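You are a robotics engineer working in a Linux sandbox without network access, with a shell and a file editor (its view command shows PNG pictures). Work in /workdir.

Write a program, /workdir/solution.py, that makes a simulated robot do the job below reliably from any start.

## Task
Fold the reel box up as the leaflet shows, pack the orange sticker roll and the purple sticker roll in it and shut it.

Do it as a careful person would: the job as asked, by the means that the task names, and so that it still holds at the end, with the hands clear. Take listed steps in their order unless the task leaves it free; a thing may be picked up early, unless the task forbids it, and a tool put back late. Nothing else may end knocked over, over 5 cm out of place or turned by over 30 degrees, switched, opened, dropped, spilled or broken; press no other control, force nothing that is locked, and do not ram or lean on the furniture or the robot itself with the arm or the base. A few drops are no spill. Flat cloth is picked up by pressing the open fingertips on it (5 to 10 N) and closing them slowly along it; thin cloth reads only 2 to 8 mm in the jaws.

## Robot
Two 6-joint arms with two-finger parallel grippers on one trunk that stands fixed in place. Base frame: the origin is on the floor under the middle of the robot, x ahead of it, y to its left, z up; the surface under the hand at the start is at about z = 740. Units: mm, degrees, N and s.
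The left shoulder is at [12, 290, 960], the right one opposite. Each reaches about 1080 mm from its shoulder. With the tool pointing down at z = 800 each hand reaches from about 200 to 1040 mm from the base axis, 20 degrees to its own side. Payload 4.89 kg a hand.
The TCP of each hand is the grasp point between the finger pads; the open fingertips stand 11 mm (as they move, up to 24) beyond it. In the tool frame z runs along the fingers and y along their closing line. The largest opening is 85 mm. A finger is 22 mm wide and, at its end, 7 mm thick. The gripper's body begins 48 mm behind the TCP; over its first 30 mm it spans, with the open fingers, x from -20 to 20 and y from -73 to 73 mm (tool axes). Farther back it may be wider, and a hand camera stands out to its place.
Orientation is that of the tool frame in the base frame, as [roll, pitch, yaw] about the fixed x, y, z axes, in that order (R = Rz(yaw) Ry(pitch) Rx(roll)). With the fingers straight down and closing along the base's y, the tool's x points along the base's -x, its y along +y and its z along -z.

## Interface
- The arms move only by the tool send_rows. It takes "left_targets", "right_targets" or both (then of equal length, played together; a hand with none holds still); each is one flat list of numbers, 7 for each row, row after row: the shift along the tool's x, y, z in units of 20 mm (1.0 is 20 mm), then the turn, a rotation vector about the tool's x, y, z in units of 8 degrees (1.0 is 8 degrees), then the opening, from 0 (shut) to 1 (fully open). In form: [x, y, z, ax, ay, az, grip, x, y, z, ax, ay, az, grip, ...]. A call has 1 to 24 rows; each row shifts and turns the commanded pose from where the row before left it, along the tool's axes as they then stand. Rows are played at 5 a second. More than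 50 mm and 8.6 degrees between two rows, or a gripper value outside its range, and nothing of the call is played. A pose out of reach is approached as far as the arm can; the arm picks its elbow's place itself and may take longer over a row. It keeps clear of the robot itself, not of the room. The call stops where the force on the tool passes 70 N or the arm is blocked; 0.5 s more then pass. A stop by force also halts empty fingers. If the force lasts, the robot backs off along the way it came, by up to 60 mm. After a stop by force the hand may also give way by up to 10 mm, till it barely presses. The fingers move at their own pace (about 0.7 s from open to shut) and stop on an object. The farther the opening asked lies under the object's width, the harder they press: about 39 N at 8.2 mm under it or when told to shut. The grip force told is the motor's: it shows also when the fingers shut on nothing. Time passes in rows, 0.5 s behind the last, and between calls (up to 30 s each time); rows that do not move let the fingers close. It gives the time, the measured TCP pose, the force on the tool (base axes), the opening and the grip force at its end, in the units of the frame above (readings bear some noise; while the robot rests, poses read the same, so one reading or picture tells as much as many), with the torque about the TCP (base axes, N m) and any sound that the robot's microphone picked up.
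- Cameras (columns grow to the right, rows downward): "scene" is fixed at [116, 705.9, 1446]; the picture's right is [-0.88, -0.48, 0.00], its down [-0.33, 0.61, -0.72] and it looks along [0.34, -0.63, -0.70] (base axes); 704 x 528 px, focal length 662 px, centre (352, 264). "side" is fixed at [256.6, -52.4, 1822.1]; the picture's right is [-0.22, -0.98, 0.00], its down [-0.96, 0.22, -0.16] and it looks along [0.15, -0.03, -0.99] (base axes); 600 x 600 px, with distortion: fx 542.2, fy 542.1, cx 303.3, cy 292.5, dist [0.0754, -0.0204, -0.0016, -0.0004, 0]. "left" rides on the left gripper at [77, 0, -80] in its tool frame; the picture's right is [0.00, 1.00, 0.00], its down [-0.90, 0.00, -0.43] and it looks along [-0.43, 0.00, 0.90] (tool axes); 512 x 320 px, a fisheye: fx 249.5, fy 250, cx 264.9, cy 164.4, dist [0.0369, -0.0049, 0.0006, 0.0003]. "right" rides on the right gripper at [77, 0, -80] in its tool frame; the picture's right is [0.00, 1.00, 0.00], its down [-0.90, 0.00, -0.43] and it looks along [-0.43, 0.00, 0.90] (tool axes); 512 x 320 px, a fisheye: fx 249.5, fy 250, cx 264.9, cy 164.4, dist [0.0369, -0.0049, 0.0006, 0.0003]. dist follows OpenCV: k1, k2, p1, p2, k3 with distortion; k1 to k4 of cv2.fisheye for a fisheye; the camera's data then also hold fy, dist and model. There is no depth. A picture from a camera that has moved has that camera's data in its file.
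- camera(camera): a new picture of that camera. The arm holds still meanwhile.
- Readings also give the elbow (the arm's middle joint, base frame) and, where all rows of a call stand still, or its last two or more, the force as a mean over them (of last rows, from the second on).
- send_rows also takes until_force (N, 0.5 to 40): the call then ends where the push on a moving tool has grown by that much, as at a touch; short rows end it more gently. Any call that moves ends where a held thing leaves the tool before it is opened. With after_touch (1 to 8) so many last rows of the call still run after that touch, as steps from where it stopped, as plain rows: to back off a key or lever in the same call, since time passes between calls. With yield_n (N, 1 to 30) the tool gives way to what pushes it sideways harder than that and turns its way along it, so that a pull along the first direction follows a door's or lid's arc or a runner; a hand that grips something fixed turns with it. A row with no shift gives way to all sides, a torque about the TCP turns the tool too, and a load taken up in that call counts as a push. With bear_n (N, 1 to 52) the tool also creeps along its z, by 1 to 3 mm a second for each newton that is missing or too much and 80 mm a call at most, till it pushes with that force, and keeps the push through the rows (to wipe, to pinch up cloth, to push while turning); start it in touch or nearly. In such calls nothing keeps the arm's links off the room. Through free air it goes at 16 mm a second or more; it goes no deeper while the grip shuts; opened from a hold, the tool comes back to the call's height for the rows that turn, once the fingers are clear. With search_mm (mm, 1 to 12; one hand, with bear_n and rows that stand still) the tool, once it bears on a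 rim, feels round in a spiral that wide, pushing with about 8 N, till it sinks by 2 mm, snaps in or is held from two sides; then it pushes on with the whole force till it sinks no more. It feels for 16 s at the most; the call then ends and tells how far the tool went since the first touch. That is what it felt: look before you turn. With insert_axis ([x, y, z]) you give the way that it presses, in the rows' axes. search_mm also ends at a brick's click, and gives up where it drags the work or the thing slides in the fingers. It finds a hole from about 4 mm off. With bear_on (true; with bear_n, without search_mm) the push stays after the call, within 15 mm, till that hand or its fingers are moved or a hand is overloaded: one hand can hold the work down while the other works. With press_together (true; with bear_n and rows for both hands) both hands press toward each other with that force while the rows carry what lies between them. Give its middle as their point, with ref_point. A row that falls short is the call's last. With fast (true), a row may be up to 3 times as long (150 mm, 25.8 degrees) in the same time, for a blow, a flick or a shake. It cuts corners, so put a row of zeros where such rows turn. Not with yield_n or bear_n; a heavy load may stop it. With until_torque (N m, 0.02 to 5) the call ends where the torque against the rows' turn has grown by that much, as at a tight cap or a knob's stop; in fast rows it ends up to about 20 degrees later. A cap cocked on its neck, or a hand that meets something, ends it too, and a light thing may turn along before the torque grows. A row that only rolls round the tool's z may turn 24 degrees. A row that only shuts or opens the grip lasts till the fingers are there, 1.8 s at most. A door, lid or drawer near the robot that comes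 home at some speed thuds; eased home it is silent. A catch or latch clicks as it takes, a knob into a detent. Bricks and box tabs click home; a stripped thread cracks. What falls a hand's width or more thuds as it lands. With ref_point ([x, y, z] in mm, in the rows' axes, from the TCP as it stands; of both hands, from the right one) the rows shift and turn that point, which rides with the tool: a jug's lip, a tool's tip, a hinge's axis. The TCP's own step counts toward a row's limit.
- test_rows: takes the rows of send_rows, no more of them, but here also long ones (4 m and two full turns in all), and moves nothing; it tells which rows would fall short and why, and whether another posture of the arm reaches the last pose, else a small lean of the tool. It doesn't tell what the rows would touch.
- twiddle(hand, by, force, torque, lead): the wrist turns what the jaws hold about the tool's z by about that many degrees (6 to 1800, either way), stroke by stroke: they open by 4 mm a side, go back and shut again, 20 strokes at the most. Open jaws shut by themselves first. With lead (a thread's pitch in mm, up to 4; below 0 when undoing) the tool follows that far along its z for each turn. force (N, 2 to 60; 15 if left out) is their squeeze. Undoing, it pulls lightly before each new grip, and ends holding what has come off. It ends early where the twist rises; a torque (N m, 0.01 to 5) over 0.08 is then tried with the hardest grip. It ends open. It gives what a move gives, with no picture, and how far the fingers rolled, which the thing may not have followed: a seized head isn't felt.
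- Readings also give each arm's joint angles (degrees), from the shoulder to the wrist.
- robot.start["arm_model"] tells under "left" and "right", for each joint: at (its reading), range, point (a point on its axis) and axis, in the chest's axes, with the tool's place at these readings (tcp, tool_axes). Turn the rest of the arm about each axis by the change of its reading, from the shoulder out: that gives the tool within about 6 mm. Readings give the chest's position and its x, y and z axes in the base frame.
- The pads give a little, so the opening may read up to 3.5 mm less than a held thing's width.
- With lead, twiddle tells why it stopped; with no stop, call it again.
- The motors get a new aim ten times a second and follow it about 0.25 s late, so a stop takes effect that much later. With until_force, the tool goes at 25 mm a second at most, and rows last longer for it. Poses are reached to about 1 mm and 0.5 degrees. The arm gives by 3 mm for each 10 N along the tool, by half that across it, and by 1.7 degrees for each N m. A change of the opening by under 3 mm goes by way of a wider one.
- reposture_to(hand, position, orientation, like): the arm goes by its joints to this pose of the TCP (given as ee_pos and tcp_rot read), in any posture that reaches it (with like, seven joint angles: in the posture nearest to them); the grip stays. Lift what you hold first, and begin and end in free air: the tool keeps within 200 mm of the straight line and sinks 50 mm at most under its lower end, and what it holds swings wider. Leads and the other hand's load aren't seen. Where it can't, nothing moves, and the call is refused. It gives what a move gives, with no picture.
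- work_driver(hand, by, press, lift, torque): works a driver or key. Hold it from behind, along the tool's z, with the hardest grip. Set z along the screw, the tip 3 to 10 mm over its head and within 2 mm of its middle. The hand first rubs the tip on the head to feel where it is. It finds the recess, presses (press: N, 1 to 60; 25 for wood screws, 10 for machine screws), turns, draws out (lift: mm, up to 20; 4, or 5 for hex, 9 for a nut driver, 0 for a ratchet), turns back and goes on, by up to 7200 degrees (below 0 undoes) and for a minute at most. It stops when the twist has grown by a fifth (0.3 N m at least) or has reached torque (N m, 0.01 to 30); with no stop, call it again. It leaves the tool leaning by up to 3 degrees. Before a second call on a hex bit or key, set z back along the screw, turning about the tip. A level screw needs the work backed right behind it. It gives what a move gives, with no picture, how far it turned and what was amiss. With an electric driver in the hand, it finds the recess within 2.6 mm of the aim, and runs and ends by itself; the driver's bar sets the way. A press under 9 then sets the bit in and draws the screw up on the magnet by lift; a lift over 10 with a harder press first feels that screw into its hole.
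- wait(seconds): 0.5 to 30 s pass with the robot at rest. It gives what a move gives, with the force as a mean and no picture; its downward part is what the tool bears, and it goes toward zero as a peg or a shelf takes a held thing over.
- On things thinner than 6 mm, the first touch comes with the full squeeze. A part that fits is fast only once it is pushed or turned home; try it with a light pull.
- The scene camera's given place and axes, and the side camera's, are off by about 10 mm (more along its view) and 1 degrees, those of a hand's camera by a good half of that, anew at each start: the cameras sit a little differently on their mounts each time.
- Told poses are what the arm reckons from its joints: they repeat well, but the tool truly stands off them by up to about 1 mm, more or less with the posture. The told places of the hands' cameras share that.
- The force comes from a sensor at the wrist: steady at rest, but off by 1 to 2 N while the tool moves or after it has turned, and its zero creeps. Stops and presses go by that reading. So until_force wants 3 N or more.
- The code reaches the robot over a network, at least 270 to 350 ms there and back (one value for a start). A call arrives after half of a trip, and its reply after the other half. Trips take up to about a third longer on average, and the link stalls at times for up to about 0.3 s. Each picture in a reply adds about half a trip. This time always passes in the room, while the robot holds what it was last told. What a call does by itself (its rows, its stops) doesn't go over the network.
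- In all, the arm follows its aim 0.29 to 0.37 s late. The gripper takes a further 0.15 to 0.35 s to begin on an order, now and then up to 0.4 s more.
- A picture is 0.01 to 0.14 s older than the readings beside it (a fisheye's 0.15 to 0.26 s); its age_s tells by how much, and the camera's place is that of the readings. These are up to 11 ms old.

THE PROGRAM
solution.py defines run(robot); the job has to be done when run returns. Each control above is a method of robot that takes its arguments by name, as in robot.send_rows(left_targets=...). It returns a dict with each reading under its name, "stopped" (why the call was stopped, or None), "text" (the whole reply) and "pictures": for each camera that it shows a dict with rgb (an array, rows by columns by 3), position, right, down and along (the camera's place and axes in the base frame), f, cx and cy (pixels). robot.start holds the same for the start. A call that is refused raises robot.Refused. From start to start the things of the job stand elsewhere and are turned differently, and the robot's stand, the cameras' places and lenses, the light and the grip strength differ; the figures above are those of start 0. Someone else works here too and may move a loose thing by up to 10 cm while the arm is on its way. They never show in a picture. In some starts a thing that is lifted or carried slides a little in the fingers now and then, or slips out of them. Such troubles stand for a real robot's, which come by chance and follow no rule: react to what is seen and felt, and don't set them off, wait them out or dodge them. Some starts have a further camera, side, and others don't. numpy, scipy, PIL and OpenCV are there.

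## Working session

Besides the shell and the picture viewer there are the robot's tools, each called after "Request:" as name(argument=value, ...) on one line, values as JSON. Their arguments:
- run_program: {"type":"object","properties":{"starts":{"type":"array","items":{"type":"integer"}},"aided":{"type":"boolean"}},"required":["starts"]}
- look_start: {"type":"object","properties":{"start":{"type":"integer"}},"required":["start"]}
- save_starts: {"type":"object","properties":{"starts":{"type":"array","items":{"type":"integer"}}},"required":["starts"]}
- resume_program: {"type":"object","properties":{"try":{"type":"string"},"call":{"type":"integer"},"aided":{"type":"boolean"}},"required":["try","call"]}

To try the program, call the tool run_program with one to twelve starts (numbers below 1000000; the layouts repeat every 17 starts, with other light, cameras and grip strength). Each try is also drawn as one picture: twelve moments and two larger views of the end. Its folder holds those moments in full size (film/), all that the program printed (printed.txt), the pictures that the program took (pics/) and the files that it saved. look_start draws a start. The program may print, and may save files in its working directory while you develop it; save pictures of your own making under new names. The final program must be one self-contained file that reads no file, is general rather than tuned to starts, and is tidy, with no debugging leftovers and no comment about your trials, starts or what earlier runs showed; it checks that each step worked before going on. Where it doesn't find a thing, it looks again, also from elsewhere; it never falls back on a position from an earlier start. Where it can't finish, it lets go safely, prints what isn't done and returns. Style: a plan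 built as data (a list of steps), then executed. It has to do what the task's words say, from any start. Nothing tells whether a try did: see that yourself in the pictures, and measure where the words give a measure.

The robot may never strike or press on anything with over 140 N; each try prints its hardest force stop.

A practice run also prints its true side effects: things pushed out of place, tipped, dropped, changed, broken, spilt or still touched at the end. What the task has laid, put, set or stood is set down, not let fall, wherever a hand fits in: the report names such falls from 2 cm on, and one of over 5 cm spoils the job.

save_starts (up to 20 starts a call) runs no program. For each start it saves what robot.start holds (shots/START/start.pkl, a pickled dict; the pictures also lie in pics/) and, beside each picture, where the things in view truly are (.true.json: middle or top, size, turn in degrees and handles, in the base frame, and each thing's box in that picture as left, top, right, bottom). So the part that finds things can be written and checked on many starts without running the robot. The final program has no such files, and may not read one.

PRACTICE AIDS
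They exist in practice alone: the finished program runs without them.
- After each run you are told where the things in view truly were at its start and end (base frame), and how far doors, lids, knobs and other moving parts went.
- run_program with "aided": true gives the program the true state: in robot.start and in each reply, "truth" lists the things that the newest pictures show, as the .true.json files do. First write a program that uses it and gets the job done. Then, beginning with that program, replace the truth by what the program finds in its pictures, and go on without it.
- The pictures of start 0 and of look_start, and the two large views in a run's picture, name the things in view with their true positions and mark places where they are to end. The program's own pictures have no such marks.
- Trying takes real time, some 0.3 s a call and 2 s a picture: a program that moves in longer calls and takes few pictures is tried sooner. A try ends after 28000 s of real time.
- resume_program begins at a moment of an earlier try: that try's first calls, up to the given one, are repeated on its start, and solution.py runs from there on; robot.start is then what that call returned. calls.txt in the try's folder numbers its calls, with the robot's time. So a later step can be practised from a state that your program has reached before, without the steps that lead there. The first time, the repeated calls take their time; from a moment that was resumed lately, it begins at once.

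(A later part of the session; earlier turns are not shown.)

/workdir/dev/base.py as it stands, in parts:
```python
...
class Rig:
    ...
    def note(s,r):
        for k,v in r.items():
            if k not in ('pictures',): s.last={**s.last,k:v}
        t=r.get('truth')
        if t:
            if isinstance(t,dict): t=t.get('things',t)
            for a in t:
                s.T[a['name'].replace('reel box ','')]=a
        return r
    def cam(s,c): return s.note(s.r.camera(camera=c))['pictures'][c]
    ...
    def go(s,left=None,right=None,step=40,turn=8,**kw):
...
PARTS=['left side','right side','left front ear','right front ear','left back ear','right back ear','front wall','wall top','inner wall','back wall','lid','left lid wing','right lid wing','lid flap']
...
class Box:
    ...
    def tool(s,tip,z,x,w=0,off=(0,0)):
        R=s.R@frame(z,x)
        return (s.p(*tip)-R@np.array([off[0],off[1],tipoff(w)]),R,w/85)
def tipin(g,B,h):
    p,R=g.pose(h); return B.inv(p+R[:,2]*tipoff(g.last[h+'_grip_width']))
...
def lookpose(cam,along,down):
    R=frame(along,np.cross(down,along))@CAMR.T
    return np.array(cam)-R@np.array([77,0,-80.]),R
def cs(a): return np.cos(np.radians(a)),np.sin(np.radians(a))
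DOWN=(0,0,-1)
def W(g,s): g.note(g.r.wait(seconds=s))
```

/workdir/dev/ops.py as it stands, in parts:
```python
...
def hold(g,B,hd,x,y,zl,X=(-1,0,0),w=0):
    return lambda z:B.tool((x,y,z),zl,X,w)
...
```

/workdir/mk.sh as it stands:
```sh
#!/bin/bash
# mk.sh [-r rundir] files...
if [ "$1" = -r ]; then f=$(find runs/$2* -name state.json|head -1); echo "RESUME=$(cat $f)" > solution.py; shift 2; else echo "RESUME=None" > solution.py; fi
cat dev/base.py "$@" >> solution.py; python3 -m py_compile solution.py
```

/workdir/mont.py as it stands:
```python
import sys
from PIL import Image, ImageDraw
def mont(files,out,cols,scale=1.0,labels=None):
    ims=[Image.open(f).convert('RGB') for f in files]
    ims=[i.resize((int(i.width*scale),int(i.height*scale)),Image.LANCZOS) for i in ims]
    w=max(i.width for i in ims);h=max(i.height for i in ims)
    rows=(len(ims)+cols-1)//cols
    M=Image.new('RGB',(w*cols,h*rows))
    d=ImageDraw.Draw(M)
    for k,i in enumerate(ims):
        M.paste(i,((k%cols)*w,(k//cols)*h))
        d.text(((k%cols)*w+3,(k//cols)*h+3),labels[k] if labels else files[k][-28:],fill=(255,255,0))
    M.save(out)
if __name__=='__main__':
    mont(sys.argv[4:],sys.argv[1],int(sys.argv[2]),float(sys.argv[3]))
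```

Request:
resume_program(try="012_start7", call=61, aided=true)

```text
start 7: the program ran to its end; ended at 225 s after 39 calls; force stops 0; side effects: reel box is still touched; picture: runs/013_start7/film.png
truly, at the start (base frame, mm): reel box middle [437.0, 64.0, 741.0], turned 9.0 degrees; sticker roll middle [389.0, -202.0, 750.0], turned 72.0 degrees; reel box inside top [437.0, 65.0, 743.0], turned 9.0 degrees; sticker roll middle [595.0, -358.0, 750.0], turned 42.0 degrees; reel box right side middle [534.0, 79.0, 741.0], turned to -0.0 degrees (shut 90.0, open 0.0); reel box right back ear middle [519.0, 180.0, 741.0], turned to 0.0 degrees (shut 90.0, open 0.0); reel box right front ear middle [550.0, -25.0, 741.0], turned to -0.0 degrees (shut 90.0, open 0.0); reel box back wall middle [422.0, 166.0, 741.0], turned to -0.0 degrees (shut 90.0, open 0.0); reel box front wall middle [453.0, -39.0, 741.0], turned to -0.0 degrees (shut 90.0, open 0.0); reel box right lid wing middle [493.0, 279.0, 741.0], turned to 0.0 degrees (shut 90.0, open 0.0); reel box wall top middle [457.0, -66.0, 741.0], turned to -0.0 degrees (shut 90.0, open 0.0); reel box inner wall middle [461.0, -92.0, 741.0], turned to 0.0 degrees (shut 90.0, open 0.0); reel box left side middle [340.0, 49.0, 741.0], turned to -0.0 degrees (shut 90.0, open 0.0); reel box lid middle [407.0, 262.0, 741.0], turned to 0.0 degrees (shut 90.0, open 0.0); leaflet middle [830.0, -30.0, 873.0], turned -86.0 degrees; reel box left back ear middle [325.0, 150.0, 741.0], turned to 0.0 degrees (shut 90.0, open 0.0)
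truly, at the end (base frame, mm): reel box middle [441.0, 64.0, 741.0], turned 8.0 degrees; sticker roll middle [389.0, -202.0, 750.0], turned 72.0 degrees; reel box inside top [441.0, 66.0, 743.0], turned 8.0 degrees; sticker roll middle [595.0, -358.0, 750.0], turned 42.0 degrees; reel box left back ear middle [384.0, 132.0, 765.0], turned to 90.2 degrees (shut 90.0, open 0.0); reel box right back ear middle [476.0, 146.0, 764.0], turned to 89.0 degrees (shut 90.0, open 0.0); reel box back wall middle [426.0, 166.0, 741.0], turned to 0.4 degrees (shut 90.0, open 0.0); reel box right side middle [514.0, 75.0, 766.0], turned to 91.9 degrees (shut 90.0, open 0.0); reel box left side middle [369.0, 53.0, 766.0], turned to 91.3 degrees (shut 90.0, open 0.0); reel box left front ear middle [408.0, -17.0, 765.0], turned to 90.6 degrees (shut 90.0, open 0.0); reel box right front ear middle [496.0, -5.0, 765.0], turned to 89.3 degrees (shut 90.0, open 0.0); reel box front wall middle [456.0, -38.0, 742.0], turned to 0.2 degrees (shut 90.0, open 0.0); reel box inner wall middle [463.0, -84.0, 762.0], turned to 5.3 degrees (shut 90.0, open 0.0); reel box wall top middle [460.0, -65.0, 744.0], turned to 37.6 degrees (shut 90.0, open 0.0); reel box lid middle [412.0, 263.0, 742.0], turned to -0.4 degrees (shut 90.0, open 0.0); reel box right lid wing middle [499.0, 279.0, 742.0], turned to 0.3 degrees (shut 90.0, open 0.0)
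truly, parts that move: reel box right side turns from 90 (shut) to 0 (open) degrees: -0 at the start, -0 to 155.5 on the way, 91.9 at the end; reel box right back ear turns from 90 (shut) to 0 (open) degrees: 0 at the start, -61.6 to 154.9 on the way, 89 at the end; reel box right front ear turns from 90 (shut) to 0 (open) degrees: -0 at the start, -61.6 to 155.3 on the way, 89.3 at the end; reel box back wall turns from 90 (shut) to 0 (open) degrees: -0 at the start, -0.1 to 0.4 on the way, 0.4 at the end; reel box front wall turns from 90 (shut) to 0 (open) degrees: -0 at the start, -0.3 to 14.2 on the way, 0.2 at the end; reel box right lid wing turns from 90 (shut) to 0 (open) degrees: 0 at the start, 0 to 0.3 on the way, 0.3 at the end; reel box wall top turns from 90 (shut) to 0 (open) degrees: -0 at the start, -0.5 to 77.3 on the way, 37.6 at the end; reel box inner wall turns from 90 (shut) to 0 (open) degrees: 0 at the start, 0 to 20.5 on the way, 5.3 at the end
.9  0.5] w 0.0 err [-0.3  0.  -0.8]
     box [440.0, 64.0, 741.0] 8.0 0 ls=91 rs=92 lfe=91 rfe=89 lbe=90 rbe=89 wt=38 iw=5
up r t 174.7 tip [  0.  -59.   53.8] F [0.3 2.3 0.5] w 0.0 err [-0.   0.1 -1.2]
     box [440.0, 64.0, 741.0] 8.0 0 ls=91 rs=92 lfe=91 rfe=89 lbe=90 rbe=89 wt=38 iw=5
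up r t 175.8 tip [  0.1 -54.9  46.9] F [0.7 2.6 1. ] w 0.0 err [ 0.1  0.2 -1.1]
     box [440.0, 64.0, 741.0] 8.0 0 ls=91 rs=92 lfe=91 rfe=89 lbe=90 rbe=89 wt=38 iw=5
    rel box [440.0, 64.0, 741.0] 8.0 0 ls=91 rs=92 lfe=91 rfe=89 lbe=90 rbe=89 wt=38 iw=5
0 r t 191.4 tip [   0.3 -110.3   74.9] F [ 0.5 -0.4  0. ] w 38.2 err [ 0.3 -0.4 -1. ]
     box [441.0, 64.0, 741.0] 8.0 0 ls=91 rs=92 lfe=91 rfe=89 lbe=90 rbe=89 wt=38 iw=5
    20 [ 0.4  0.  -0.2] 38.2 box [441.0, 64.0, 741.0] 8.0 0 ls=91 rs=92 lfe=91 rfe=89 lbe=90 rbe=89 wt=38 iw=5
    40 [ 0.6  0.8 -0.1] 38.2 box [441.0, 64.0, 741.0] 8.0 0 ls=91 rs=92 lfe=91 rfe=89 lbe=90 rbe=89 wt=38 iw=5
    60 [ 0.6 -1.   0.2] 38.2 box [441.0, 64.0, 741.0] 8.0 0 ls=91 rs=92 lfe=91 rfe=89 lbe=90 rbe=89 wt=38 iw=5
    75 [ 0.5  0.  -0.4] 38.2 box [441.0, 64.0, 741.0] 8.0 0 ls=91 rs=92 lfe=91 rfe=89 lbe=90 rbe=89 wt=38 iw=5
    90 [0.4 0.7 0.6] 38.2 box [441.0, 64.0, 741.0] 8.0 0 ls=91 rs=92 lfe=91 rfe=89 lbe=90 rbe=89 wt=38 iw=5
    100 [0.4 1.1 0.2] 38.9 box [441.0, 64.0, 741.0] 8.0 0 ls=91 rs=92 lfe=91 rfe=89 lbe=90 rbe=89 wt=38 iw=5
    110 [1.1 0.6 0. ] 37.4 box [441.0, 64.0, 741.0] 8.0 0 ls=91 rs=92 lfe=91 rfe=89 lbe=90 rbe=89 wt=38 iw=5
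    120 [-0.6 -0.2 -0.2] 35.6 box [441.0, 64.0, 741.0] 8.0 0 ls=91 rs=92 lfe=91 rfe=89 lbe=90 rbe=89 wt=38 iw=5
    130 [ 0.4  0.9 -0.5] 32.4 box [441.0, 64.0, 741.0] 8.0 0 ls=91 rs=92 lfe=91 rfe=89 lbe=90 rbe=89 wt=38 iw=5
    140 [-0.   0.5  0.2] 28.4 box [441.0, 64.0, 741.0] 8.0 0 ls=91 rs=92 lfe=91 rfe=89 lbe=90 rbe=89 wt=38 iw=5
    150 [0.5 1.  0. ] 24.5 box [441.0, 64.0, 741.0] 8.0 0 ls=91 rs=92 lfe=91 rfe=89 lbe=90 rbe=89 wt=38 iw=5
    160 [0.2 0.9 0. ] 20.5 box [441.0, 64.0, 741.0] 8.0 0 ls=91 rs=92 lfe=91 rfe=89 lbe=90 rbe=89 wt=38 iw=5
    170 [-0.7  0.6 -0.3] 15.1 box [441.0, 64.0, 741.0] 8.0 0 ls=91 rs=92 lfe=91 rfe=89 lbe=90 rbe=89 wt=38 iw=5
pinch r t 218.4 tip [  0.4 -75.3  18.6] F [-0.3  1.6  0.8] w 4.7 err [ 0.3  0.4 -1.4]
     box [441.0, 64.0, 741.0] 8.0 0 ls=91 rs=92 lfe=91 rfe=89 lbe=90 rbe=89 wt=38 iw=5
['t: 218.4', "right joints allow a turn about the tool's z of: [150.0, -190.0]"]
    rel box [441.0, 64.0, 741.0] 8.0 0 ls=91 rs=92 lfe=91 rfe=89 lbe=90 rbe=89 wt=38 iw=5
```

```bash
cd /workdir; head -24 runs/013_start7/printed.txt | cut -c1-200
```

```text
resumed 155.7
hold l t 163.7 tip [ 0.1 30.1  5.7] F [-7.5 -0.3 45.7] w 0.0 err [ 0.1  0.3 15.6]
in r t 165.1 tip [  -0.2 -190.6   -0.2] F [-1.4 -9.7  5.5] w 0.0 err [-0.2 -3.9  0.8]
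up r t 166.7 tip [  -0.2 -181.9   29.2] F [ 1.2 -7.9  3.6] w 0.0 err [-0.3 -3.5  0.2]
     box [440.0, 64.0, 741.0] 9.0 0 ls=91 rs=92 lfe=91 rfe=89 lbe=90 rbe=89 wt=20 iw=16
up r t 168.3 tip [  -0.2 -149.4   55. ] F [ 1.5 -1.   2.5] w 0.0 err [-0.2 -0.2 -0. ]
     box [440.0, 64.0, 741.0] 8.0 0 ls=91 rs=92 lfe=91 rfe=89 lbe=90 rbe=89 fw=5 wt=55 iw=20
up r t 169.7 tip [  -1.  -121.6   62. ] F [1.4 0.2 0.3] w 0.0 err [-1.  -0.5 -1. ]
     box [440.0, 64.0, 741.0] 8.0 0 ls=91 rs=92 lfe=91 rfe=89 lbe=90 rbe=89 fw=14 wt=77 iw=19
up r t 171.9 tip [  0.7 -93.2  64.4] F [-0.3  2.3  1.2] w 0.0 err [ 0.7  0.  -1.6]
     box [440.0, 64.0, 741.0] 8.0 0 ls=91 rs=92 lfe=91 rfe=89 lbe=90 rbe=89 wt=38 iw=5
up r t 173.4 tip [ -0.2 -69.1  61.2] F [-0.1  1.9  0.5] w 0.0 err [-0.3  0.  -0.8]
     box [440.0, 64.0, 741.0] 8.0 0 ls=91 rs=92 lfe=91 rfe=89 lbe=90 rbe=89 wt=38 iw=5
up r t 174.7 tip [  0.  -59.   53.8] F [0.3 2.3 0.5] w 0.0 err [-0.   0.1 -1.2]
     box [440.0, 64.0, 741.0] 8.0 0 ls=91 rs=92 lfe=91 rfe=89 lbe=90 rbe=89 wt=38 iw=5
up r t 175.8 tip [  0.1 -54.9  46.9] F [0.7 2.6 1. ] w 0.0 err [ 0.1  0.2 -1.1]
     box [440.0, 64.0, 741.0] 8.0 0 ls=91 rs=92 lfe=91 rfe=89 lbe=90 rbe=89 wt=38 iw=5
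    rel box [440.0, 64.0, 741.0] 8.0 0 ls=91 rs=92 lfe=91 rfe=89 lbe=90 rbe=89 wt=38 iw=5
0 r t 191.4 tip [   0.3 -110.3   74.9] F [ 0.5 -0.4  0. ] w 38.2 err [ 0.3 -0.4 -1. ]
     box [441.0, 64.0, 741.0] 8.0 0 ls=91 rs=92 lfe=91 rfe=89 lbe=90 rbe=89 wt=38 iw=5
    20 [ 0.4  0.  -0.2] 38.2 box [441.0, 64.0, 741.0] 8.0 0 ls=91 rs=92 lfe=91 rfe=89 lbe=90 rbe=89 wt=38 iw=5
    40 [ 0.6  0.8 -0.1] 38.2 box [441.0, 64.0, 741.0] 8.0 0 ls=91 rs=92 lfe=91 rfe=89 lbe=90 rbe=89 wt=38 iw=5
    60 [ 0.6 -1.   0.2] 38.2 box [441.0, 64.0, 741.0] 8.0 0 ls=91 rs=92 lfe=91 rfe=89 lbe=90 rbe=89 wt=38 iw=5
    75 [ 0.5  0.  -0.4] 38.2 box [441.0, 64.0, 741.0] 8.0 0 ls=91 rs=92 lfe=91 rfe=89 lbe=90 rbe=89 wt=38 iw=5
```

```bash
cd /workdir; cat >> dev/base.py <<'EOF'
_print=print
def print(*a,**k):
    with open('log.txt','a') as f: _print(*a,file=f,**k)
_seen={}
def ang(g,tag='',cam=None,all=False):
    if cam: g.cam(cam)
    b=g.T['reel box']; out=[]
    cur={''.join(w[0] for w in n.split()):round(g.T[n]['now']) for n in PARTS if n in g.T}
    cur['box']=(*[round(v) for v in b['centre']],round(b['yaw']),b['tilt'])
    for k,v in cur.items():
        if all or _seen.get(k,0)!=v: out.append(f'{k}={v}')
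    _seen.update(cur); print('   ',tag,' '.join(out))
def sa(g,B,tag,h):
    ang(g,f"{tag} {h[0]} t{g.last['t']:.0f} tip{tipin(g,B,h)} F{(B.R.T@np.array(g.last[h+'_force'])).round()} w{g.last[h+'_grip_width']:.1f}")
    snd=[l for l in g.last['text'].split('\n') if 'sound' in l or 'heard' in l or 'click' in l]
    if snd: print('   ',snd)
EOF
cat > dev/e4.py <<'EOF'
def front(g,B,wk,hd):
    H=hold(g,B,hd,0,30,(0,-.4,-1),(0,1,0))
    T=lambda u,z:B.tool((0,-79.2-11-u,z),DOWN,(0,-1,0))
    A=lambda c,a,ov:T(c*cs(a)[0]+1.5*cs(a)[1],1.5+c*cs(a)[1]-ov)
    g.go(**{hd:[H(120),H(15)],wk:[T(105,120),T(105,15)]})
    g.cam(wk)
    g.go(**{hd:[H(-10)],wk:[T(105,-1)]},step=6)
    g.go(**{wk:[T(96.3,-1)]},step=5); sa(g,B,'in',wk)
    g.go(**{wk:[A(96-a/20,a,2.5) for a in (6,12,20,28,36,44)]}); sa(g,B,'up',wk)
    W(g,2); sa(g,B,'up',wk)
    g.go(**{wk:[T(110,70),T(110,20),T(108,1)]}); sa(g,B,'rel',wk)
    g.go(**{wk:[T(94,1)]}); sa(g,B,'in',wk)
    for grp in ((20,30),(40,50),(60,70),(80,90),(100,)):
        g.go(**{wk:[A(93,a,np.interp(a,[10,50,90],[16,16,22])) for a in grp]}); sa(g,B,'up',wk)
    for u,z in ((-25,60),(-25,52)):
        g.go(**{wk:[T(u,z)]}); sa(g,B,'up',wk)
    W(g,5); g.cam(hd)
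    g.go(**{wk:[T(0,70),T(30,70),T(70,70)]}); sa(g,B,'rel',wk)
def roll(g,B,wk,hd):
    def P(psi,lam,r=30):
        c,s=cs(psi); c2,s2=cs(psi/2)
        cp=np.array([-79.2+6.9*s2+r*s-1.5*c,49.5+6.9*c2+r*c+1.5*s])
        cl,sl=cs(lam); ey=np.array([cl,sl])
        A=cp-ey*np.interp(psi+lam,[60,100],[12,0])
        w=38 if psi<100 else (A[0]+80.7)/cl
        m=A-ey*w/2
        return B.tool((0,m[0],m[1]),(0,sl,-cl),(-1,0,0),w)
    p=P(0,20)
    sh=lambda y,z:(p[0]+B.R@[0,y,z],p[1],p[2])
    g.go(**{wk:[sh(-80,20),sh(-80,-20)]}); g.cam(wk)
    g.go(**{wk:[sh(-50,-15),sh(-25,-3),p]},step=10); sa(g,B,'0',wk)
    for psi,lam in ((20,20),(40,20),(60,20),(75,20),(90,20),(100,20),(110,17),(120,13),(130,9),(140,5),(150,0),(160,0),(170,0)):
        g.go(**{wk:[P(psi,lam)]},step=5); sa(g,B,f'{psi}',wk)
        if psi in (90,140): g.cam(wk); g.cam(hd)
    r=g.go(**{wk:[B.tool((0,-75.7,20),DOWN,(-1,0,0),4)]*5}); sa(g,B,'pinch',wk)
    W(g,2)
    g.go(**{wk:[B.tool((0,-75.7,20),DOWN,(-1,0,0),30)]*3+[B.tool((0,-75.7,100),DOWN,(-1,0,0),30)]}); ang(g,'rel',wk)
def run(robot):
    g=Rig(robot); B=Box(440,64,8.6); g.cam('scene')
    front(g,B,'right','left')
    roll(g,B,'right','left')
EOF
./mk.sh -r 012 dev/ops.py dev/e4.py
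cat > lg.sh <<'EOF'
#!/bin/bash
d=$(ls -d runs/* | tail -1); [ -n "$1" ] && d=$(ls -d runs/$1* | tail -1); echo $d; cat $(find $d -name log.txt) | cut -c1-220
EOF
chmod +x lg.sh
```

```text
(no output)
```

Request:
resume_program(try="012_start7", call=61, aided=true)

```text
start 7: the program ran to its end; ended at 232 s after 43 calls; force stops 0; side effects: reel box is still touched; picture: runs/014_start7/film.png
truly, at the start (base frame, mm): reel box middle [437.0, 64.0, 741.0], turned 9.0 degrees; sticker roll middle [389.0, -202.0, 750.0], turned 72.0 degrees; reel box inside top [437.0, 65.0, 743.0], turned 9.0 degrees; sticker roll middle [595.0, -358.0, 750.0], turned 42.0 degrees; reel box right side middle [534.0, 79.0, 741.0], turned to -0.0 degrees (shut 90.0, open 0.0); reel box right back ear middle [519.0, 180.0, 741.0], turned to 0.0 degrees (shut 90.0, open 0.0); reel box right front ear middle [550.0, -25.0, 741.0], turned to -0.0 degrees (shut 90.0, open 0.0); reel box back wall middle [422.0, 166.0, 741.0], turned to -0.0 degrees (shut 90.0, open 0.0); reel box front wall middle [453.0, -39.0, 741.0], turned to -0.0 degrees (shut 90.0, open 0.0); reel box right lid wing middle [493.0, 279.0, 741.0], turned to 0.0 degrees (shut 90.0, open 0.0); reel box wall top middle [457.0, -66.0, 741.0], turned to -0.0 degrees (shut 90.0, open 0.0); reel box inner wall middle [461.0, -92.0, 741.0], turned to 0.0 degrees (shut 90.0, open 0.0); reel box left side middle [340.0, 49.0, 741.0], turned to -0.0 degrees (shut 90.0, open 0.0); reel box lid middle [407.0, 262.0, 741.0], turned to 0.0 degrees (shut 90.0, open 0.0); leaflet middle [830.0, -30.0, 873.0], turned -86.0 degrees; reel box left back ear middle [325.0, 150.0, 741.0], turned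 to 0.0 degrees (shut 90.0, open 0.0)
truly, at the end (base frame, mm): reel box middle [443.0, 55.0, 741.0], turned 8.0 degrees; sticker roll middle [389.0, -202.0, 750.0], turned 72.0 degrees; reel box inside top [442.0, 57.0, 743.0], turned 8.0 degrees; sticker roll middle [595.0, -358.0, 750.0], turned 42.0 degrees; reel box right back ear middle [477.0, 138.0, 765.0], turned to 88.8 degrees (shut 90.0, open 0.0); reel box left back ear middle [386.0, 124.0, 765.0], turned to 90.0 degrees (shut 90.0, open 0.0); reel box back wall middle [428.0, 158.0, 741.0], turned to 0.0 degrees (shut 90.0, open 0.0); reel box inner wall middle [455.0, -30.0, 798.0], turned to 38.8 degrees (shut 90.0, open 0.0); reel box right side middle [515.0, 66.0, 766.0], turned to 91.5 degrees (shut 90.0, open 0.0); reel box left side middle [370.0, 45.0, 766.0], turned to 91.1 degrees (shut 90.0, open 0.0); reel box wall top middle [458.0, -51.0, 783.0], turned to 57.3 degrees (shut 90.0, open 0.0); reel box front wall middle [456.0, -38.0, 761.0], turned to 51.8 degrees (shut 90.0, open 0.0); reel box left front ear middle [410.0, -26.0, 765.0], turned to 89.4 degrees (shut 90.0, open 0.0); reel box right front ear middle [497.0, -13.0, 765.0], turned to 89.4 degrees (shut 90.0, open 0.0); reel box lid middle [413.0, 255.0, 741.0], turned to -0.0 degrees (shut 90.0, open 0.0); reel box right lid wing middle [500.0, 270.0, 742.0], turned to 0.3 degrees (shut 90.0, open 0.0)
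truly, parts that move: reel box right side turns from 90 (shut) to 0 (open) degrees: -0 at the start, -0 to 91.9 on the way, 91.5 at the end; reel box right back ear turns from 90 (shut) to 0 (open) degrees: 0 at the start, 0 to 89.1 on the way, 88.8 at the end; reel box right front ear turns from 90 (shut) to 0 (open) degrees: -0 at the start, -0 to 91.6 on the way, 89.4 at the end; reel box back wall turns from 90 (shut) to 0 (open) degrees: -0 at the start, -0 to 0.3 on the way, 0 at the end; reel box front wall turns from 90 (shut) to 0 (open) degrees: -0 at the start, -0.1 to 90.6 on the way, 51.8 at the end; reel box right lid wing turns from 90 (shut) to 0 (open) degrees: 0 at the start, 0 to 0.3 on the way, 0.3 at the end; reel box wall top turns from 90 (shut) to 0 (open) degrees: -0 at the start, -0.5 to 98.1 on the way, 57.3 at the end; reel box inner wall turns from 90 (shut) to 0 (open) degrees: 0 at the start, -0.5 to 66.5 on the way, 38.8 at the end
```

```bash
cd /workdir; ./lg.sh
```

```text
runs/014_start7
resumed 155.7
    in r t164 tip[  -1.3 -190.6   -0.2] F[-0. -9.  5.] w0.0 ls=91 rs=92 lfe=91 rfe=89 lbe=90 rbe=89 box=(440, 64, 741, 9, 0)
    up r t166 tip[  -0.8 -159.5   64. ] F[ 0. -2.  1.] w0.0 fw=21 wt=29 iw=15
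    up r t169 tip[  -0.8 -159.4   64. ] F[ 0. -1.  1.] w0.0 wt=30 iw=14
    rel r t171 tip[  -1.1 -197.9    0.7] F[0. 2. 1.] w0.0 fw=5 wt=11 iw=0 box=(440, 64, 741, 8, 0)
    in r t172 tip[  -1.5 -187.1    1.2] F[-3. -9.  3.] w0.0 fw=0 wt=18 iw=4
    up r t174 tip[  -1.3 -172.4   32. ] F[-0. -2.  2.] w0.0 fw=13 wt=27 iw=10 box=(440, 64, 741, 9, 0)
    up r t175 tip[  -1.1 -151.1   55.9] F[ 1. -0.  1.] w0.0 fw=32 wt=28
    up r t177 tip[  -1.4 -123.1   69.6] F[1. 1. 0.] w0.0 fw=50 wt=29 iw=11
    up r t178 tip[ -1.5 -91.9  72.3] F[0. 1. 2.] w0.0 fw=81 wt=22 iw=5
    up r t179 tip[ -1.1 -77.   69.9] F[ 1. -3.  1.] w0.0 rfe=90 fw=91 wt=28 iw=8 box=(441, 64, 741, 8, 0)
    up r t180 tip[ -1.1 -66.1  60.7] F[ 1. -1.  3.] w0.0 lfe=92 rfe=92 wt=58 iw=11
    up r t182 tip[ -0.8 -64.3  54.4] F[-2.  3.  7.] w0.0 lfe=91 rfe=90 fw=90 wt=70 iw=15
    rel r t190 tip[  -1.5 -160.2   69.6] F[1. 3. 0.] w0.0 rfe=89 fw=50 wt=42 iw=2
    0 r t198 tip[  -0.  -110.    75.1] F[ 0. -0. -1.] w38.2 fw=65 wt=44
    20 r t199 tip[ -0.2 -98.6  73.1] F[ 1. -0.  1.] w38.2 fw=70 wt=49
    40 r t201 tip[ -0.3 -88.   68.6] F[-1.  0.  0.] w38.2 fw=75 wt=56 iw=3
    60 r t203 tip[ -0.7 -74.2  62.7] F[ 0. -1.  1.] w38.2 rfe=90 fw=85 wt=60 iw=4
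    75 r t204 tip[ -0.3 -66.1  56.7] F[ 1. -1.  1.] w38.2 fw=90 wt=64 iw=5
    90 r t206 tip[ -0.4 -62.4  49.4] F[-1. -2.  3.] w38.2 wt=70 iw=13
    100 r t209 tip[ -0.3 -62.6  44.4] F[ 0. -1.  4.] w39.6 fw=89 wt=75 iw=18
    110 r t211 tip[  0.1 -63.8  40.9] F[0. 0. 2.] w51.8 fw=90 wt=81 iw=13
  STOP stopped in row 1 (right hand): the held thing left the tool; the commanded pose is now the measured one
    120 r t212 tip[ -0.2 -63.2  34.8] F[1. 1. 2.] w35.3 lfe=90 wt=96 iw=16
    130 r t214 tip[  1.  -64.4  32.3] F[ 0. -3.  5.] w35.3 fw=88 wt=98 iw=22 box=(442, 64, 741, 8, 0)
    140 r t216 tip[  1.1 -67.   30.3] F[ 0. -1.  7.] w29.2 iw=33 box=(441, 64, 741, 8, 0)
    150 r t219 tip[  1.2 -68.5  28. ] F[-1. -1.  7.] w25.6 fw=89 iw=44
  STOP stopped in row 1 (right hand): the held thing left the tool; the commanded pose is now the measured one
    160 r t220 tip[  0.9 -70.7  25.6] F[1. 1. 1.] w20.5 iw=55
    170 r t222 tip[  0.9 -72.   25.3] F[1. 3. 9.] w18.4 wt=97 iw=61
    pinch r t224 tip[  0.9 -73.5  25.4] F[1. 5. 8.] w18.0 wt=95 iw=65 box=(441, 63, 741, 8, 0)
    rel lfe=89 rfe=89 fw=52 wt=57 iw=39 box=(443, 55, 741, 8, 0)
```

```bash
cd /workdir; ls runs/014_start7/pics/*.png | tail -8; python3 mont.py /tmp/m.png 2 1.4 $(ls runs/014_start7/pics/*.png | tail -6)
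```

```text
runs/014_start7/pics/086_right.png
runs/014_start7/pics/104_left.png
runs/014_start7/pics/107_right.png
runs/014_start7/pics/115_right.png
runs/014_start7/pics/116_left.png
runs/014_start7/pics/123_right.png
runs/014_start7/pics/124_left.png
runs/014_start7/pics/132_right.png
```

View /tmp/m.png

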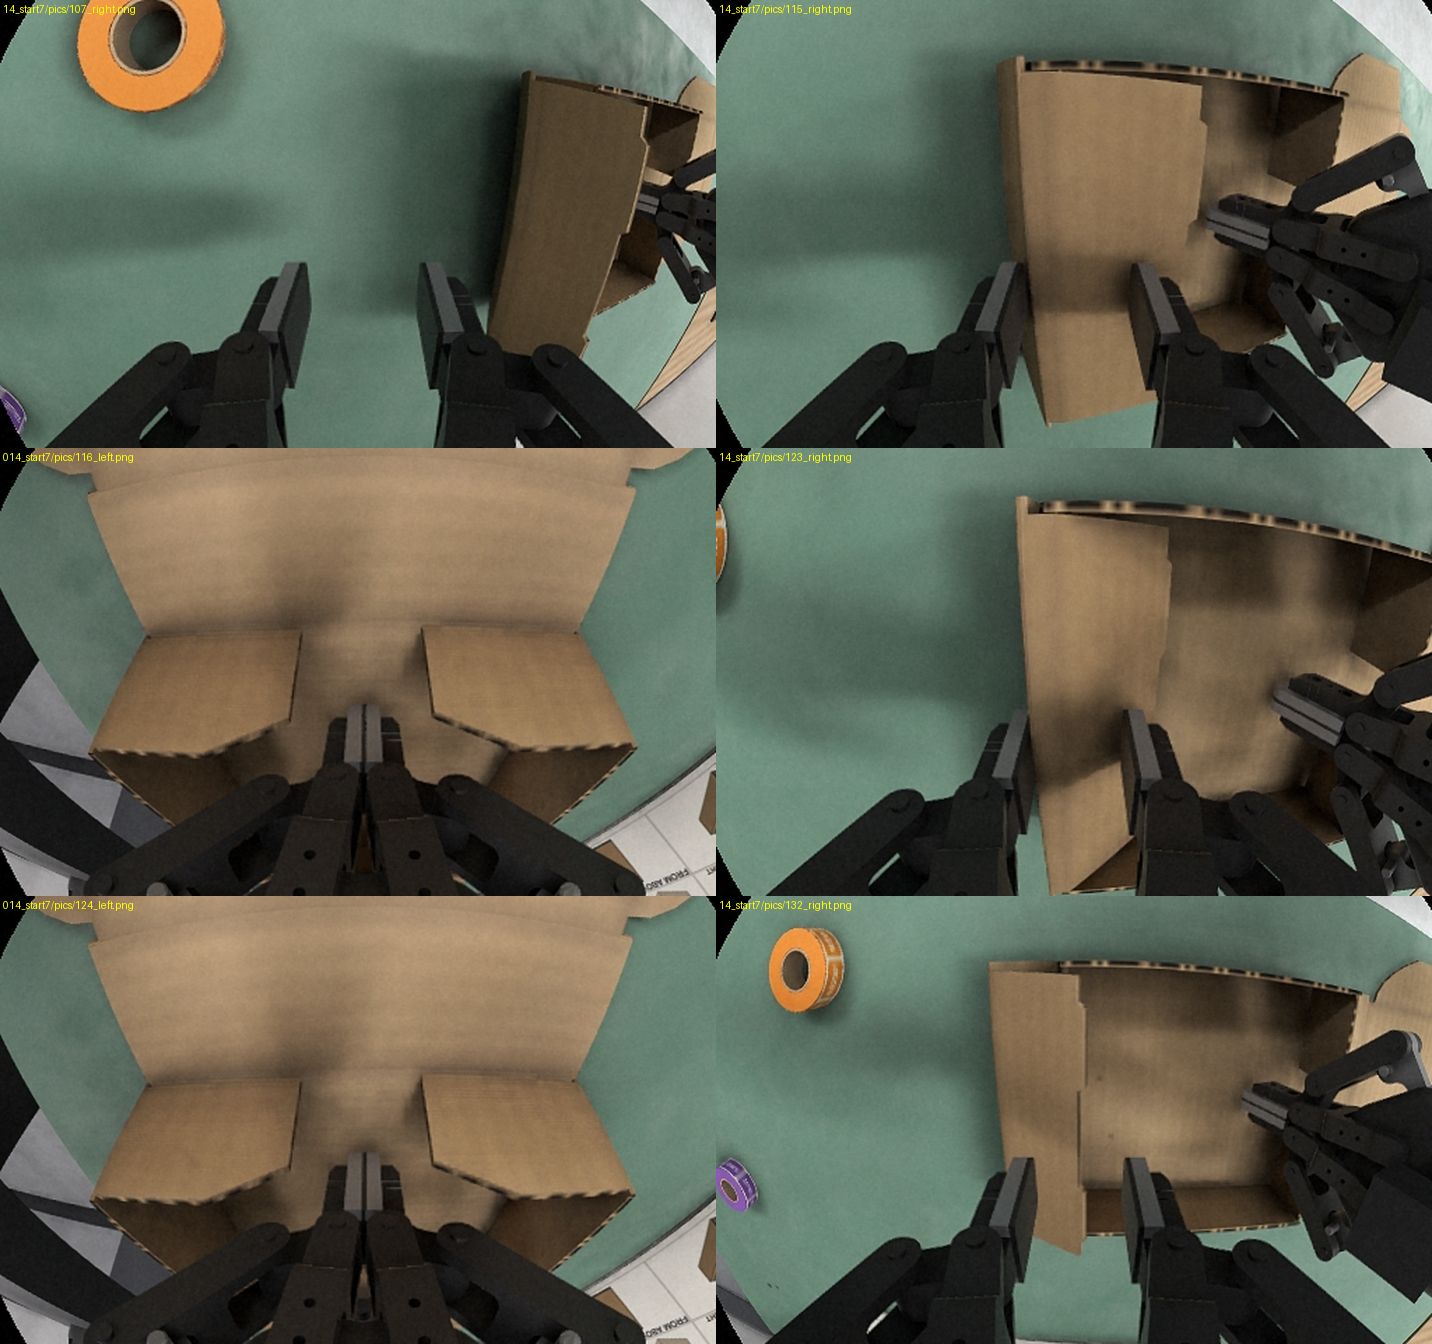

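```bash
cd /workdir; grep -n "" runs/014_start7/calls.txt | sed -n 60,105p | awk '{printf "%s %s %s; ",$1,$2,$4}'; cat > dev/e5.py <<'EOF'
def roll(g,B,wk,hd):
    def P(yo,zi,lam,w):
        cl,sl=cs(lam); m=np.array([yo,zi-w*sl])+np.array([cl,sl])*w/2
        return B.tool((0,m[0],m[1]),(0,sl,-cl),(-1,0,0),w)
    w=33
    g.go(**{wk:[P(-210,100,20,w),P(-210,65,20,w)]})
    g.go(**{wk:[P(-170,68,20,w),P(-130,78,20,w),P(-105,72,20,w),P(-90,62,20,w),P(-82,54,20,w)]},step=10); sa(g,B,'0',wk)
    for yo,zi,lam in ((-81,45,15),(-81,38,8),(-81,30,0),(-81,22,0),(-81,14,0),(-81,8,0)):
        g.go(**{wk:[P(yo,zi,lam,w)]},step=5); sa(g,B,f'{zi}',wk)
    g.cam(wk)
    for w in (26,20,14,4):
        r=g.go(**{wk:[P(-81+(3 if w==4 else 0),8,0,w)]*3}); sa(g,B,'pinch',wk)
    W(g,2); g.cam(wk)
    g.go(**{wk:[B.tool((0,-75.7,8),DOWN,(-1,0,0),30)]*4}); sa(g,B,'open',wk)
    g.go(**{wk:[B.tool((0,-75.7,100),DOWN,(-1,0,0),30)]},step=10); ang(g,'rel',wk)
def run(robot):
    g=Rig(robot); B=Box(440.5,64,8.5); g.cam('scene')
    roll(g,B,'right','left')
EOF
./mk.sh -r 014 dev/ops.py dev/e5.py
```

```text
60:60 153.6 camera; 61:61 155.7 send_rows; 62:62 156.1 camera; 63:63 160.3 send_rows; 64:64 160.7 camera; 65:65 162.8 send_rows; 66:66 164.2 send_rows; 67:67 166.4 send_rows; 68:68 169.3 wait; 69:69 171.3 send_rows; 70:70 172.5 send_rows; 71:71 173.9 send_rows; 72:72 175.3 send_rows; 73:73 176.7 send_rows; 74:74 178.0 send_rows; 75:75 179.3 send_rows; 76:76 180.5 send_rows; 77:77 181.7 send_rows; 78:78 187.6 wait; 79:79 188.0 camera; 80:80 189.8 send_rows; 81:81 194.3 send_rows; 82:82 194.6 camera; 83:83 197.7 send_rows; 84:84 199.3 send_rows; 85:85 201.0 send_rows; 86:86 202.7 send_rows; 87:87 204.3 send_rows; 88:88 205.7 send_rows; 89:89 206.1 camera; 90:90 206.7 camera; 91:91 208.8 send_rows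; 92:92 210.8 send_rows; 93:93 212.4 send_rows; 94:94 214.2 send_rows; 95:95 216.0 send_rows; 96:96 216.3 camera; 97:97 217.0 camera; 98:98 218.9 send_rows; 99:99 220.5 send_rows; 100:100 222.5 send_rows; 101:101 224.5 send_rows; 102:102 227.5 wait; 103:103 231.6 send_rows; 104:104 232.1 camera; 
```

Request:
resume_program(try="014_start7", call=80, aided=true)

```text
start 7: the program ran to its end; ended at 226 s after 19 calls; force stops 0; side effects: reel box is still touched; picture: runs/015_start7/film.png
truly, at the start (base frame, mm): reel box middle [437.0, 64.0, 741.0], turned 9.0 degrees; sticker roll middle [389.0, -202.0, 750.0], turned 72.0 degrees; reel box inside top [437.0, 65.0, 743.0], turned 9.0 degrees; sticker roll middle [595.0, -358.0, 750.0], turned 42.0 degrees; reel box right side middle [534.0, 79.0, 741.0], turned to -0.0 degrees (shut 90.0, open 0.0); reel box right back ear middle [519.0, 180.0, 741.0], turned to 0.0 degrees (shut 90.0, open 0.0); reel box right front ear middle [550.0, -25.0, 741.0], turned to -0.0 degrees (shut 90.0, open 0.0); reel box back wall middle [422.0, 166.0, 741.0], turned to -0.0 degrees (shut 90.0, open 0.0); reel box front wall middle [453.0, -39.0, 741.0], turned to -0.0 degrees (shut 90.0, open 0.0); reel box right lid wing middle [493.0, 279.0, 741.0], turned to 0.0 degrees (shut 90.0, open 0.0); reel box wall top middle [457.0, -66.0, 741.0], turned to -0.0 degrees (shut 90.0, open 0.0); reel box inner wall middle [461.0, -92.0, 741.0], turned to 0.0 degrees (shut 90.0, open 0.0); reel box left side middle [340.0, 49.0, 741.0], turned to -0.0 degrees (shut 90.0, open 0.0); reel box lid middle [407.0, 262.0, 741.0], turned to 0.0 degrees (shut 90.0, open 0.0); leaflet middle [830.0, -30.0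, 873.0], turned -86.0 degrees; reel box left back ear middle [325.0, 150.0, 741.0], turned to 0.0 degrees (shut 90.0, open 0.0)
truly, at the end (base frame, mm): reel box middle [442.0, 64.0, 741.0], turned 8.0 degrees; sticker roll middle [389.0, -202.0, 750.0], turned 72.0 degrees; reel box inside top [441.0, 66.0, 743.0], turned 8.0 degrees; sticker roll middle [595.0, -358.0, 750.0], turned 42.0 degrees; reel box right back ear middle [477.0, 146.0, 765.0], turned to 89.0 degrees (shut 90.0, open 0.0); reel box left back ear middle [385.0, 132.0, 765.0], turned to 90.2 degrees (shut 90.0, open 0.0); reel box back wall middle [427.0, 166.0, 741.0], turned to 0.4 degrees (shut 90.0, open 0.0); reel box wall top middle [453.0, -11.0, 790.0], turned to 77.6 degrees (shut 90.0, open 0.0); reel box right side middle [514.0, 75.0, 766.0], turned to 91.4 degrees (shut 90.0, open 0.0); reel box left side middle [369.0, 53.0, 766.0], turned to 91.2 degrees (shut 90.0, open 0.0); reel box inner wall middle [452.0, -7.0, 767.0], turned to 101.3 degrees (shut 90.0, open 0.0); reel box front wall middle [453.0, -14.0, 766.0], turned to 89.6 degrees (shut 90.0, open 0.0); reel box left front ear middle [409.0, -17.0, 765.0], turned to 89.6 degrees (shut 90.0, open 0.0); reel box right front ear middle [496.0, -5.0, 765.0], turned to 89.6 degrees (shut 90.0, open 0.0); reel box lid middle [412.0, 263.0, 742.0], turned to -0.3 degrees (shut 90.0, open 0.0); reel box right lid wing middle [499.0, 279.0, 742.0], turned to 0.3 degrees (shut 90.0, open 0.0)
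truly, parts that move: reel box right side turns from 90 (shut) to 0 (open) degrees: -0 at the start, -0 to 91.9 on the way, 91.4 at the end; reel box right back ear turns from 90 (shut) to 0 (open) degrees: 0 at the start, 0 to 89.1 on the way, 89 at the end; reel box right front ear turns from 90 (shut) to 0 (open) degrees: -0 at the start, -0 to 91.6 on the way, 89.6 at the end; reel box back wall turns from 90 (shut) to 0 (open) degrees: -0 at the start, -0 to 0.4 on the way, 0.4 at the end; reel box front wall turns from 90 (shut) to 0 (open) degrees: -0 at the start, -0.1 to 90.6 on the way, 89.6 at the end; reel box right lid wing turns from 90 (shut) to 0 (open) degrees: 0 at the start, 0 to 0.3 on the way, 0.3 at the end; reel box wall top turns from 90 (shut) to 0 (open) degrees: -0 at the start, -0.5 to 98.9 on the way, 77.6 at the end; reel box inner wall turns from 90 (shut) to 0 (open) degrees: 0 at the start, -0.5 to 109.5 on the way, 101.3 at the end
```

```bash
cd /workdir; ./lg.sh
```

```text
runs/015_start7
resumed 189.8
    0 r t199 tip[ -0.7 -66.4  48. ] F[ 1. -1.  5.] w33.1 ls=91 rs=92 lfe=91 rfe=90 lbe=90 rbe=89 fw=89 wt=76 iw=11 box=(441, 64, 741, 8, 0)
    45 r t201 tip[ -0.4 -64.7  40.2] F[-1. -0.  3.] w33.1 fw=90 wt=94 iw=10
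    38 r t202 tip[ -0.4 -64.5  36. ] F[-0.  0.  5.] w33.1 fw=91 wt=99 iw=15
    30 r t203 tip[ -0.  -63.2  30.4] F[ 1. -0.  4.] w33.1 fw=90 iw=28
    22 r t205 tip[ -0.  -63.5  21.8] F[2. 1. 5.] w33.1 lfe=90 iw=38
    14 r t206 tip[ -0.1 -63.5  13.7] F[-1.  1.  4.] w33.1 iw=46
    8 r t208 tip[  0.2 -63.3   8.1] F[-1.  1.  4.] w33.1 iw=50
    pinch r t210 tip[ -0.7 -67.1   6.6] F[-2.  2.  0.] w26.6 wt=98 iw=60
    pinch r t213 tip[ -0.2 -69.2   7.3] F[1. 4. 1.] w23.0 rs=91 fw=89 wt=90 iw=71
    pinch r t215 tip[ -0.1 -72.1   7.7] F[1. 5. 3.] w17.3 wt=76 iw=93
    pinch r t216 tip[ -0.3 -75.8   8. ] F[0. 1. 4.] w9.4 fw=90 wt=71 iw=110
    open r t222 tip[ -0.7 -75.3   6.5] F[ 0.  1. -0.] w30.2 wt=77 iw=102 box=(442, 64, 741, 8, 0)
    rel wt=78 iw=101
```

```bash
cd /workdir; python3 - <<'EOF'
s=open('dev/base.py').read()
s=s.replace("""    snd=[l for l in g.last['text'].split('\\n') if 'sound' in l or 'heard' in l or 'click' in l]
    if snd: print('   ',snd)
""","")
s=s.replace("""        t=r.get('truth')
""","""        odd=[l for l in r.get('text','').split('\\n') if l and not l.startswith(('left_','right_','chest','t:','left joints','right joints'))]
        if odd and s.n: print('  TEXT',r.get('t'),odd)
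        s.n+=1
        t=r.get('truth')
""")
open('dev/base.py','w').write(s)
EOF
tail -8 runs/015_start7/calls.txt
cat > dev/e6.py <<'EOF'
def run(robot):
    g=Rig(robot); B=Box(441.5,64,8.4); wk='right'
    print([k for k in robot.start])
    T=lambda z,w,x=0,y=-75.7:B.tool((x,y,z),DOWN,(-1,0,0),w)
    g.go(right=[T(8,4)]*4); sa(g,B,'pinch',wk)
    g.go(right=[T(8,30)]*4); sa(g,B,'open',wk)
    g.go(right=[T(70,30),T(70,0),T(70,0),T(55,0)]); sa(g,B,'above',wk)
    for z in (50,47,44,41):
        g.go(right=[T(z,0)],step=3); sa(g,B,'press',wk)
    W(g,3)
    g.go(right=[T(80,0)]); sa(g,B,'up',wk)
    W(g,10); sa(g,B,'up',wk)
    g.go(right=[(*lookpose(B.p(0,-60,200),B.R@[0,-.2,-1],B.R@[0,1,0]),1)],left=[B.tool((0,200,200),DOWN,(0,1,0))]); g.cam('right'); sa(g,B,'up',wk)
EOF
./mk.sh -r 015 dev/ops.py dev/e6.py
```

```text
92 212.6 s send_rows
93 214.9 s send_rows
94 216.5 s send_rows
95 219.4 s wait
96 219.8 s camera
97 222.4 s send_rows
98 225.4 s send_rows
99 225.8 s camera
```

Request:
resume_program(try="015_start7", call=92, aided=true)

```text
start 7: the program ran to its end; ended at 247 s after 12 calls; force stops 0; side effects: none; picture: runs/016_start7/film.png
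truly, at the start (base frame, mm): reel box middle [437.0, 64.0, 741.0], turned 9.0 degrees; sticker roll middle [389.0, -202.0, 750.0], turned 72.0 degrees; reel box inside top [437.0, 65.0, 743.0], turned 9.0 degrees; sticker roll middle [595.0, -358.0, 750.0], turned 42.0 degrees; reel box right side middle [534.0, 79.0, 741.0], turned to -0.0 degrees (shut 90.0, open 0.0); reel box right back ear middle [519.0, 180.0, 741.0], turned to 0.0 degrees (shut 90.0, open 0.0); reel box right front ear middle [550.0, -25.0, 741.0], turned to -0.0 degrees (shut 90.0, open 0.0); reel box back wall middle [422.0, 166.0, 741.0], turned to -0.0 degrees (shut 90.0, open 0.0); reel box front wall middle [453.0, -39.0, 741.0], turned to -0.0 degrees (shut 90.0, open 0.0); reel box right lid wing middle [493.0, 279.0, 741.0], turned to 0.0 degrees (shut 90.0, open 0.0); reel box wall top middle [457.0, -66.0, 741.0], turned to -0.0 degrees (shut 90.0, open 0.0); reel box inner wall middle [461.0, -92.0, 741.0], turned to 0.0 degrees (shut 90.0, open 0.0); reel box left side middle [340.0, 49.0, 741.0], turned to -0.0 degrees (shut 90.0, open 0.0); reel box lid middle [407.0, 262.0, 741.0], turned to 0.0 degrees (shut 90.0, open 0.0); leaflet middle [830.0, -30.0, 873.0], turned -86.0 degrees; reel box left back ear middle [325.0, 150.0, 741.0], turned to 0.0 degrees (shut 90.0, open 0.0)
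truly, at the end (base frame, mm): reel box middle [440.0, 71.0, 741.0], turned 8.0 degrees; sticker roll middle [389.0, -202.0, 750.0], turned 72.0 degrees; reel box inside top [440.0, 72.0, 743.0], turned 8.0 degrees; sticker roll middle [595.0, -358.0, 750.0], turned 42.0 degrees; reel box wall top middle [451.0, -5.0, 789.0], turned to 90.9 degrees (shut 90.0, open 0.0); reel box inner wall middle [451.0, -1.0, 766.0], turned to 88.2 degrees (shut 90.0, open 0.0); reel box front wall middle [452.0, -8.0, 766.0], turned to 89.4 degrees (shut 90.0, open 0.0); reel box right side middle [513.0, 81.0, 766.0], turned to 91.4 degrees (shut 90.0, open 0.0); reel box left side middle [367.0, 60.0, 766.0], turned to 91.2 degrees (shut 90.0, open 0.0); reel box left back ear middle [383.0, 139.0, 765.0], turned to 90.1 degrees (shut 90.0, open 0.0); reel box right back ear middle [475.0, 153.0, 765.0], turned to 89.0 degrees (shut 90.0, open 0.0); reel box back wall middle [425.0, 173.0, 742.0], turned to 0.0 degrees (shut 90.0, open 0.0); reel box lid middle [411.0, 270.0, 742.0], turned to -0.0 degrees (shut 90.0, open 0.0); reel box right lid wing middle [497.0, 286.0, 742.0], turned to 0.2 degrees (shut 90.0, open 0.0); reel box left lid wing middle [323.0, 260.0, 742.0], turned to 0.3 degrees (shut 90.0, open 0.0); reel box lid flap middle [397.0, 362.0, 742.0], turned to 0.0 degrees (shut 90.0, open 0.0)
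truly, parts that move: reel box right side turns from 90 (shut) to 0 (open) degrees: -0 at the start, -0 to 91.9 on the way, 91.4 at the end; reel box right back ear turns from 90 (shut) to 0 (open) degrees: 0 at the start, 0 to 89.1 on the way, 89 at the end; reel box right front ear turns from 90 (shut) to 0 (open) degrees: -0 at the start, -0 to -0 on the way, -0 at the end; reel box back wall turns from 90 (shut) to 0 (open) degrees: -0 at the start, -0 to 0.4 on the way, 0 at the end; reel box front wall turns from 90 (shut) to 0 (open) degrees: -0 at the start, -0 to 90.6 on the way, 89.4 at the end; reel box right lid wing turns from 90 (shut) to 0 (open) degrees: 0 at the start, 0 to 0.3 on the way, 0.2 at the end; reel box wall top turns from 90 (shut) to 0 (open) degrees: -0 at the start, -0 to 98.9 on the way, 90.9 at the end; reel box inner wall turns from 90 (shut) to 0 (open) degrees: 0 at the start, 0 to 108.7 on the way, 88.2 at the end
```

```bash
cd /workdir; ./lg.sh; python3 mont.py /tmp/m.png 1 2 $(ls runs/016_start7/pics/*.png | tail -1)
```

```text
runs/016_start7
resumed 212.6
['stopped', 'text', 't', 'left_ee_pos', 'left_tcp_rot', 'left_force', 'left_mean force', 'left_moment', 'left_grip_width', 'left_grasp_force', 'left_joint angles', 'left_elbow', 'right_ee_pos', 'right_tcp_rot', 'right_fo
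    pinch r t214 tip[ -1.  -75.8   7.7] F[-1.  0.  4.] w9.4 ls=91 rs=91 lbe=90 rbe=89 fw=90 wt=72 iw=109 box=(441, 64, 741, 8, 0)
    open r t218 tip[ -0.2 -75.6   6.9] F[-1.  1.  0.] w30.2 wt=79 iw=100 box=(442, 64, 741, 8, 0)
    above r t221 tip[ -0.8 -75.5  53.7] F[0. 1. 1.] w0.0 wt=80
  TEXT 222.1 ['heard: click, click']
    press r t222 tip[ -0.1 -75.2  51.3] F[-0.  0.  6.] w0.0 wt=81 iw=98
    press r t223 tip[  0.2 -74.4  51. ] F[-2.  1. 13.] w0.0 
    press r t224 tip[  0.2 -74.5  50.5] F[-4.  2. 19.] w0.0 wt=87 iw=92
    press r t226 tip[  0.4 -74.   50.3] F[-6.  1. 25.] w0.0 wt=91 iw=88
    up r t231 tip[ -0.4 -75.7  78.5] F[ 0.  0. -0.] w0.0 fw=89
    up r t242 tip[ -0.5 -75.7  78.4] F[ 1.  1. -1.] w0.0 
  TEXT 245.9 ['right hand out of reach, approached as far as the arm can: row 11 (row 11: the arm would meet the other arm; short by 3.0 mm and 7.0 degrees)']
  TEXT None ['taken']
    up r t246 tip[ -1.  -56.3  81.6] F[-0.  3.  1.] w85.3 box=(440, 71, 741, 8, 0)
```

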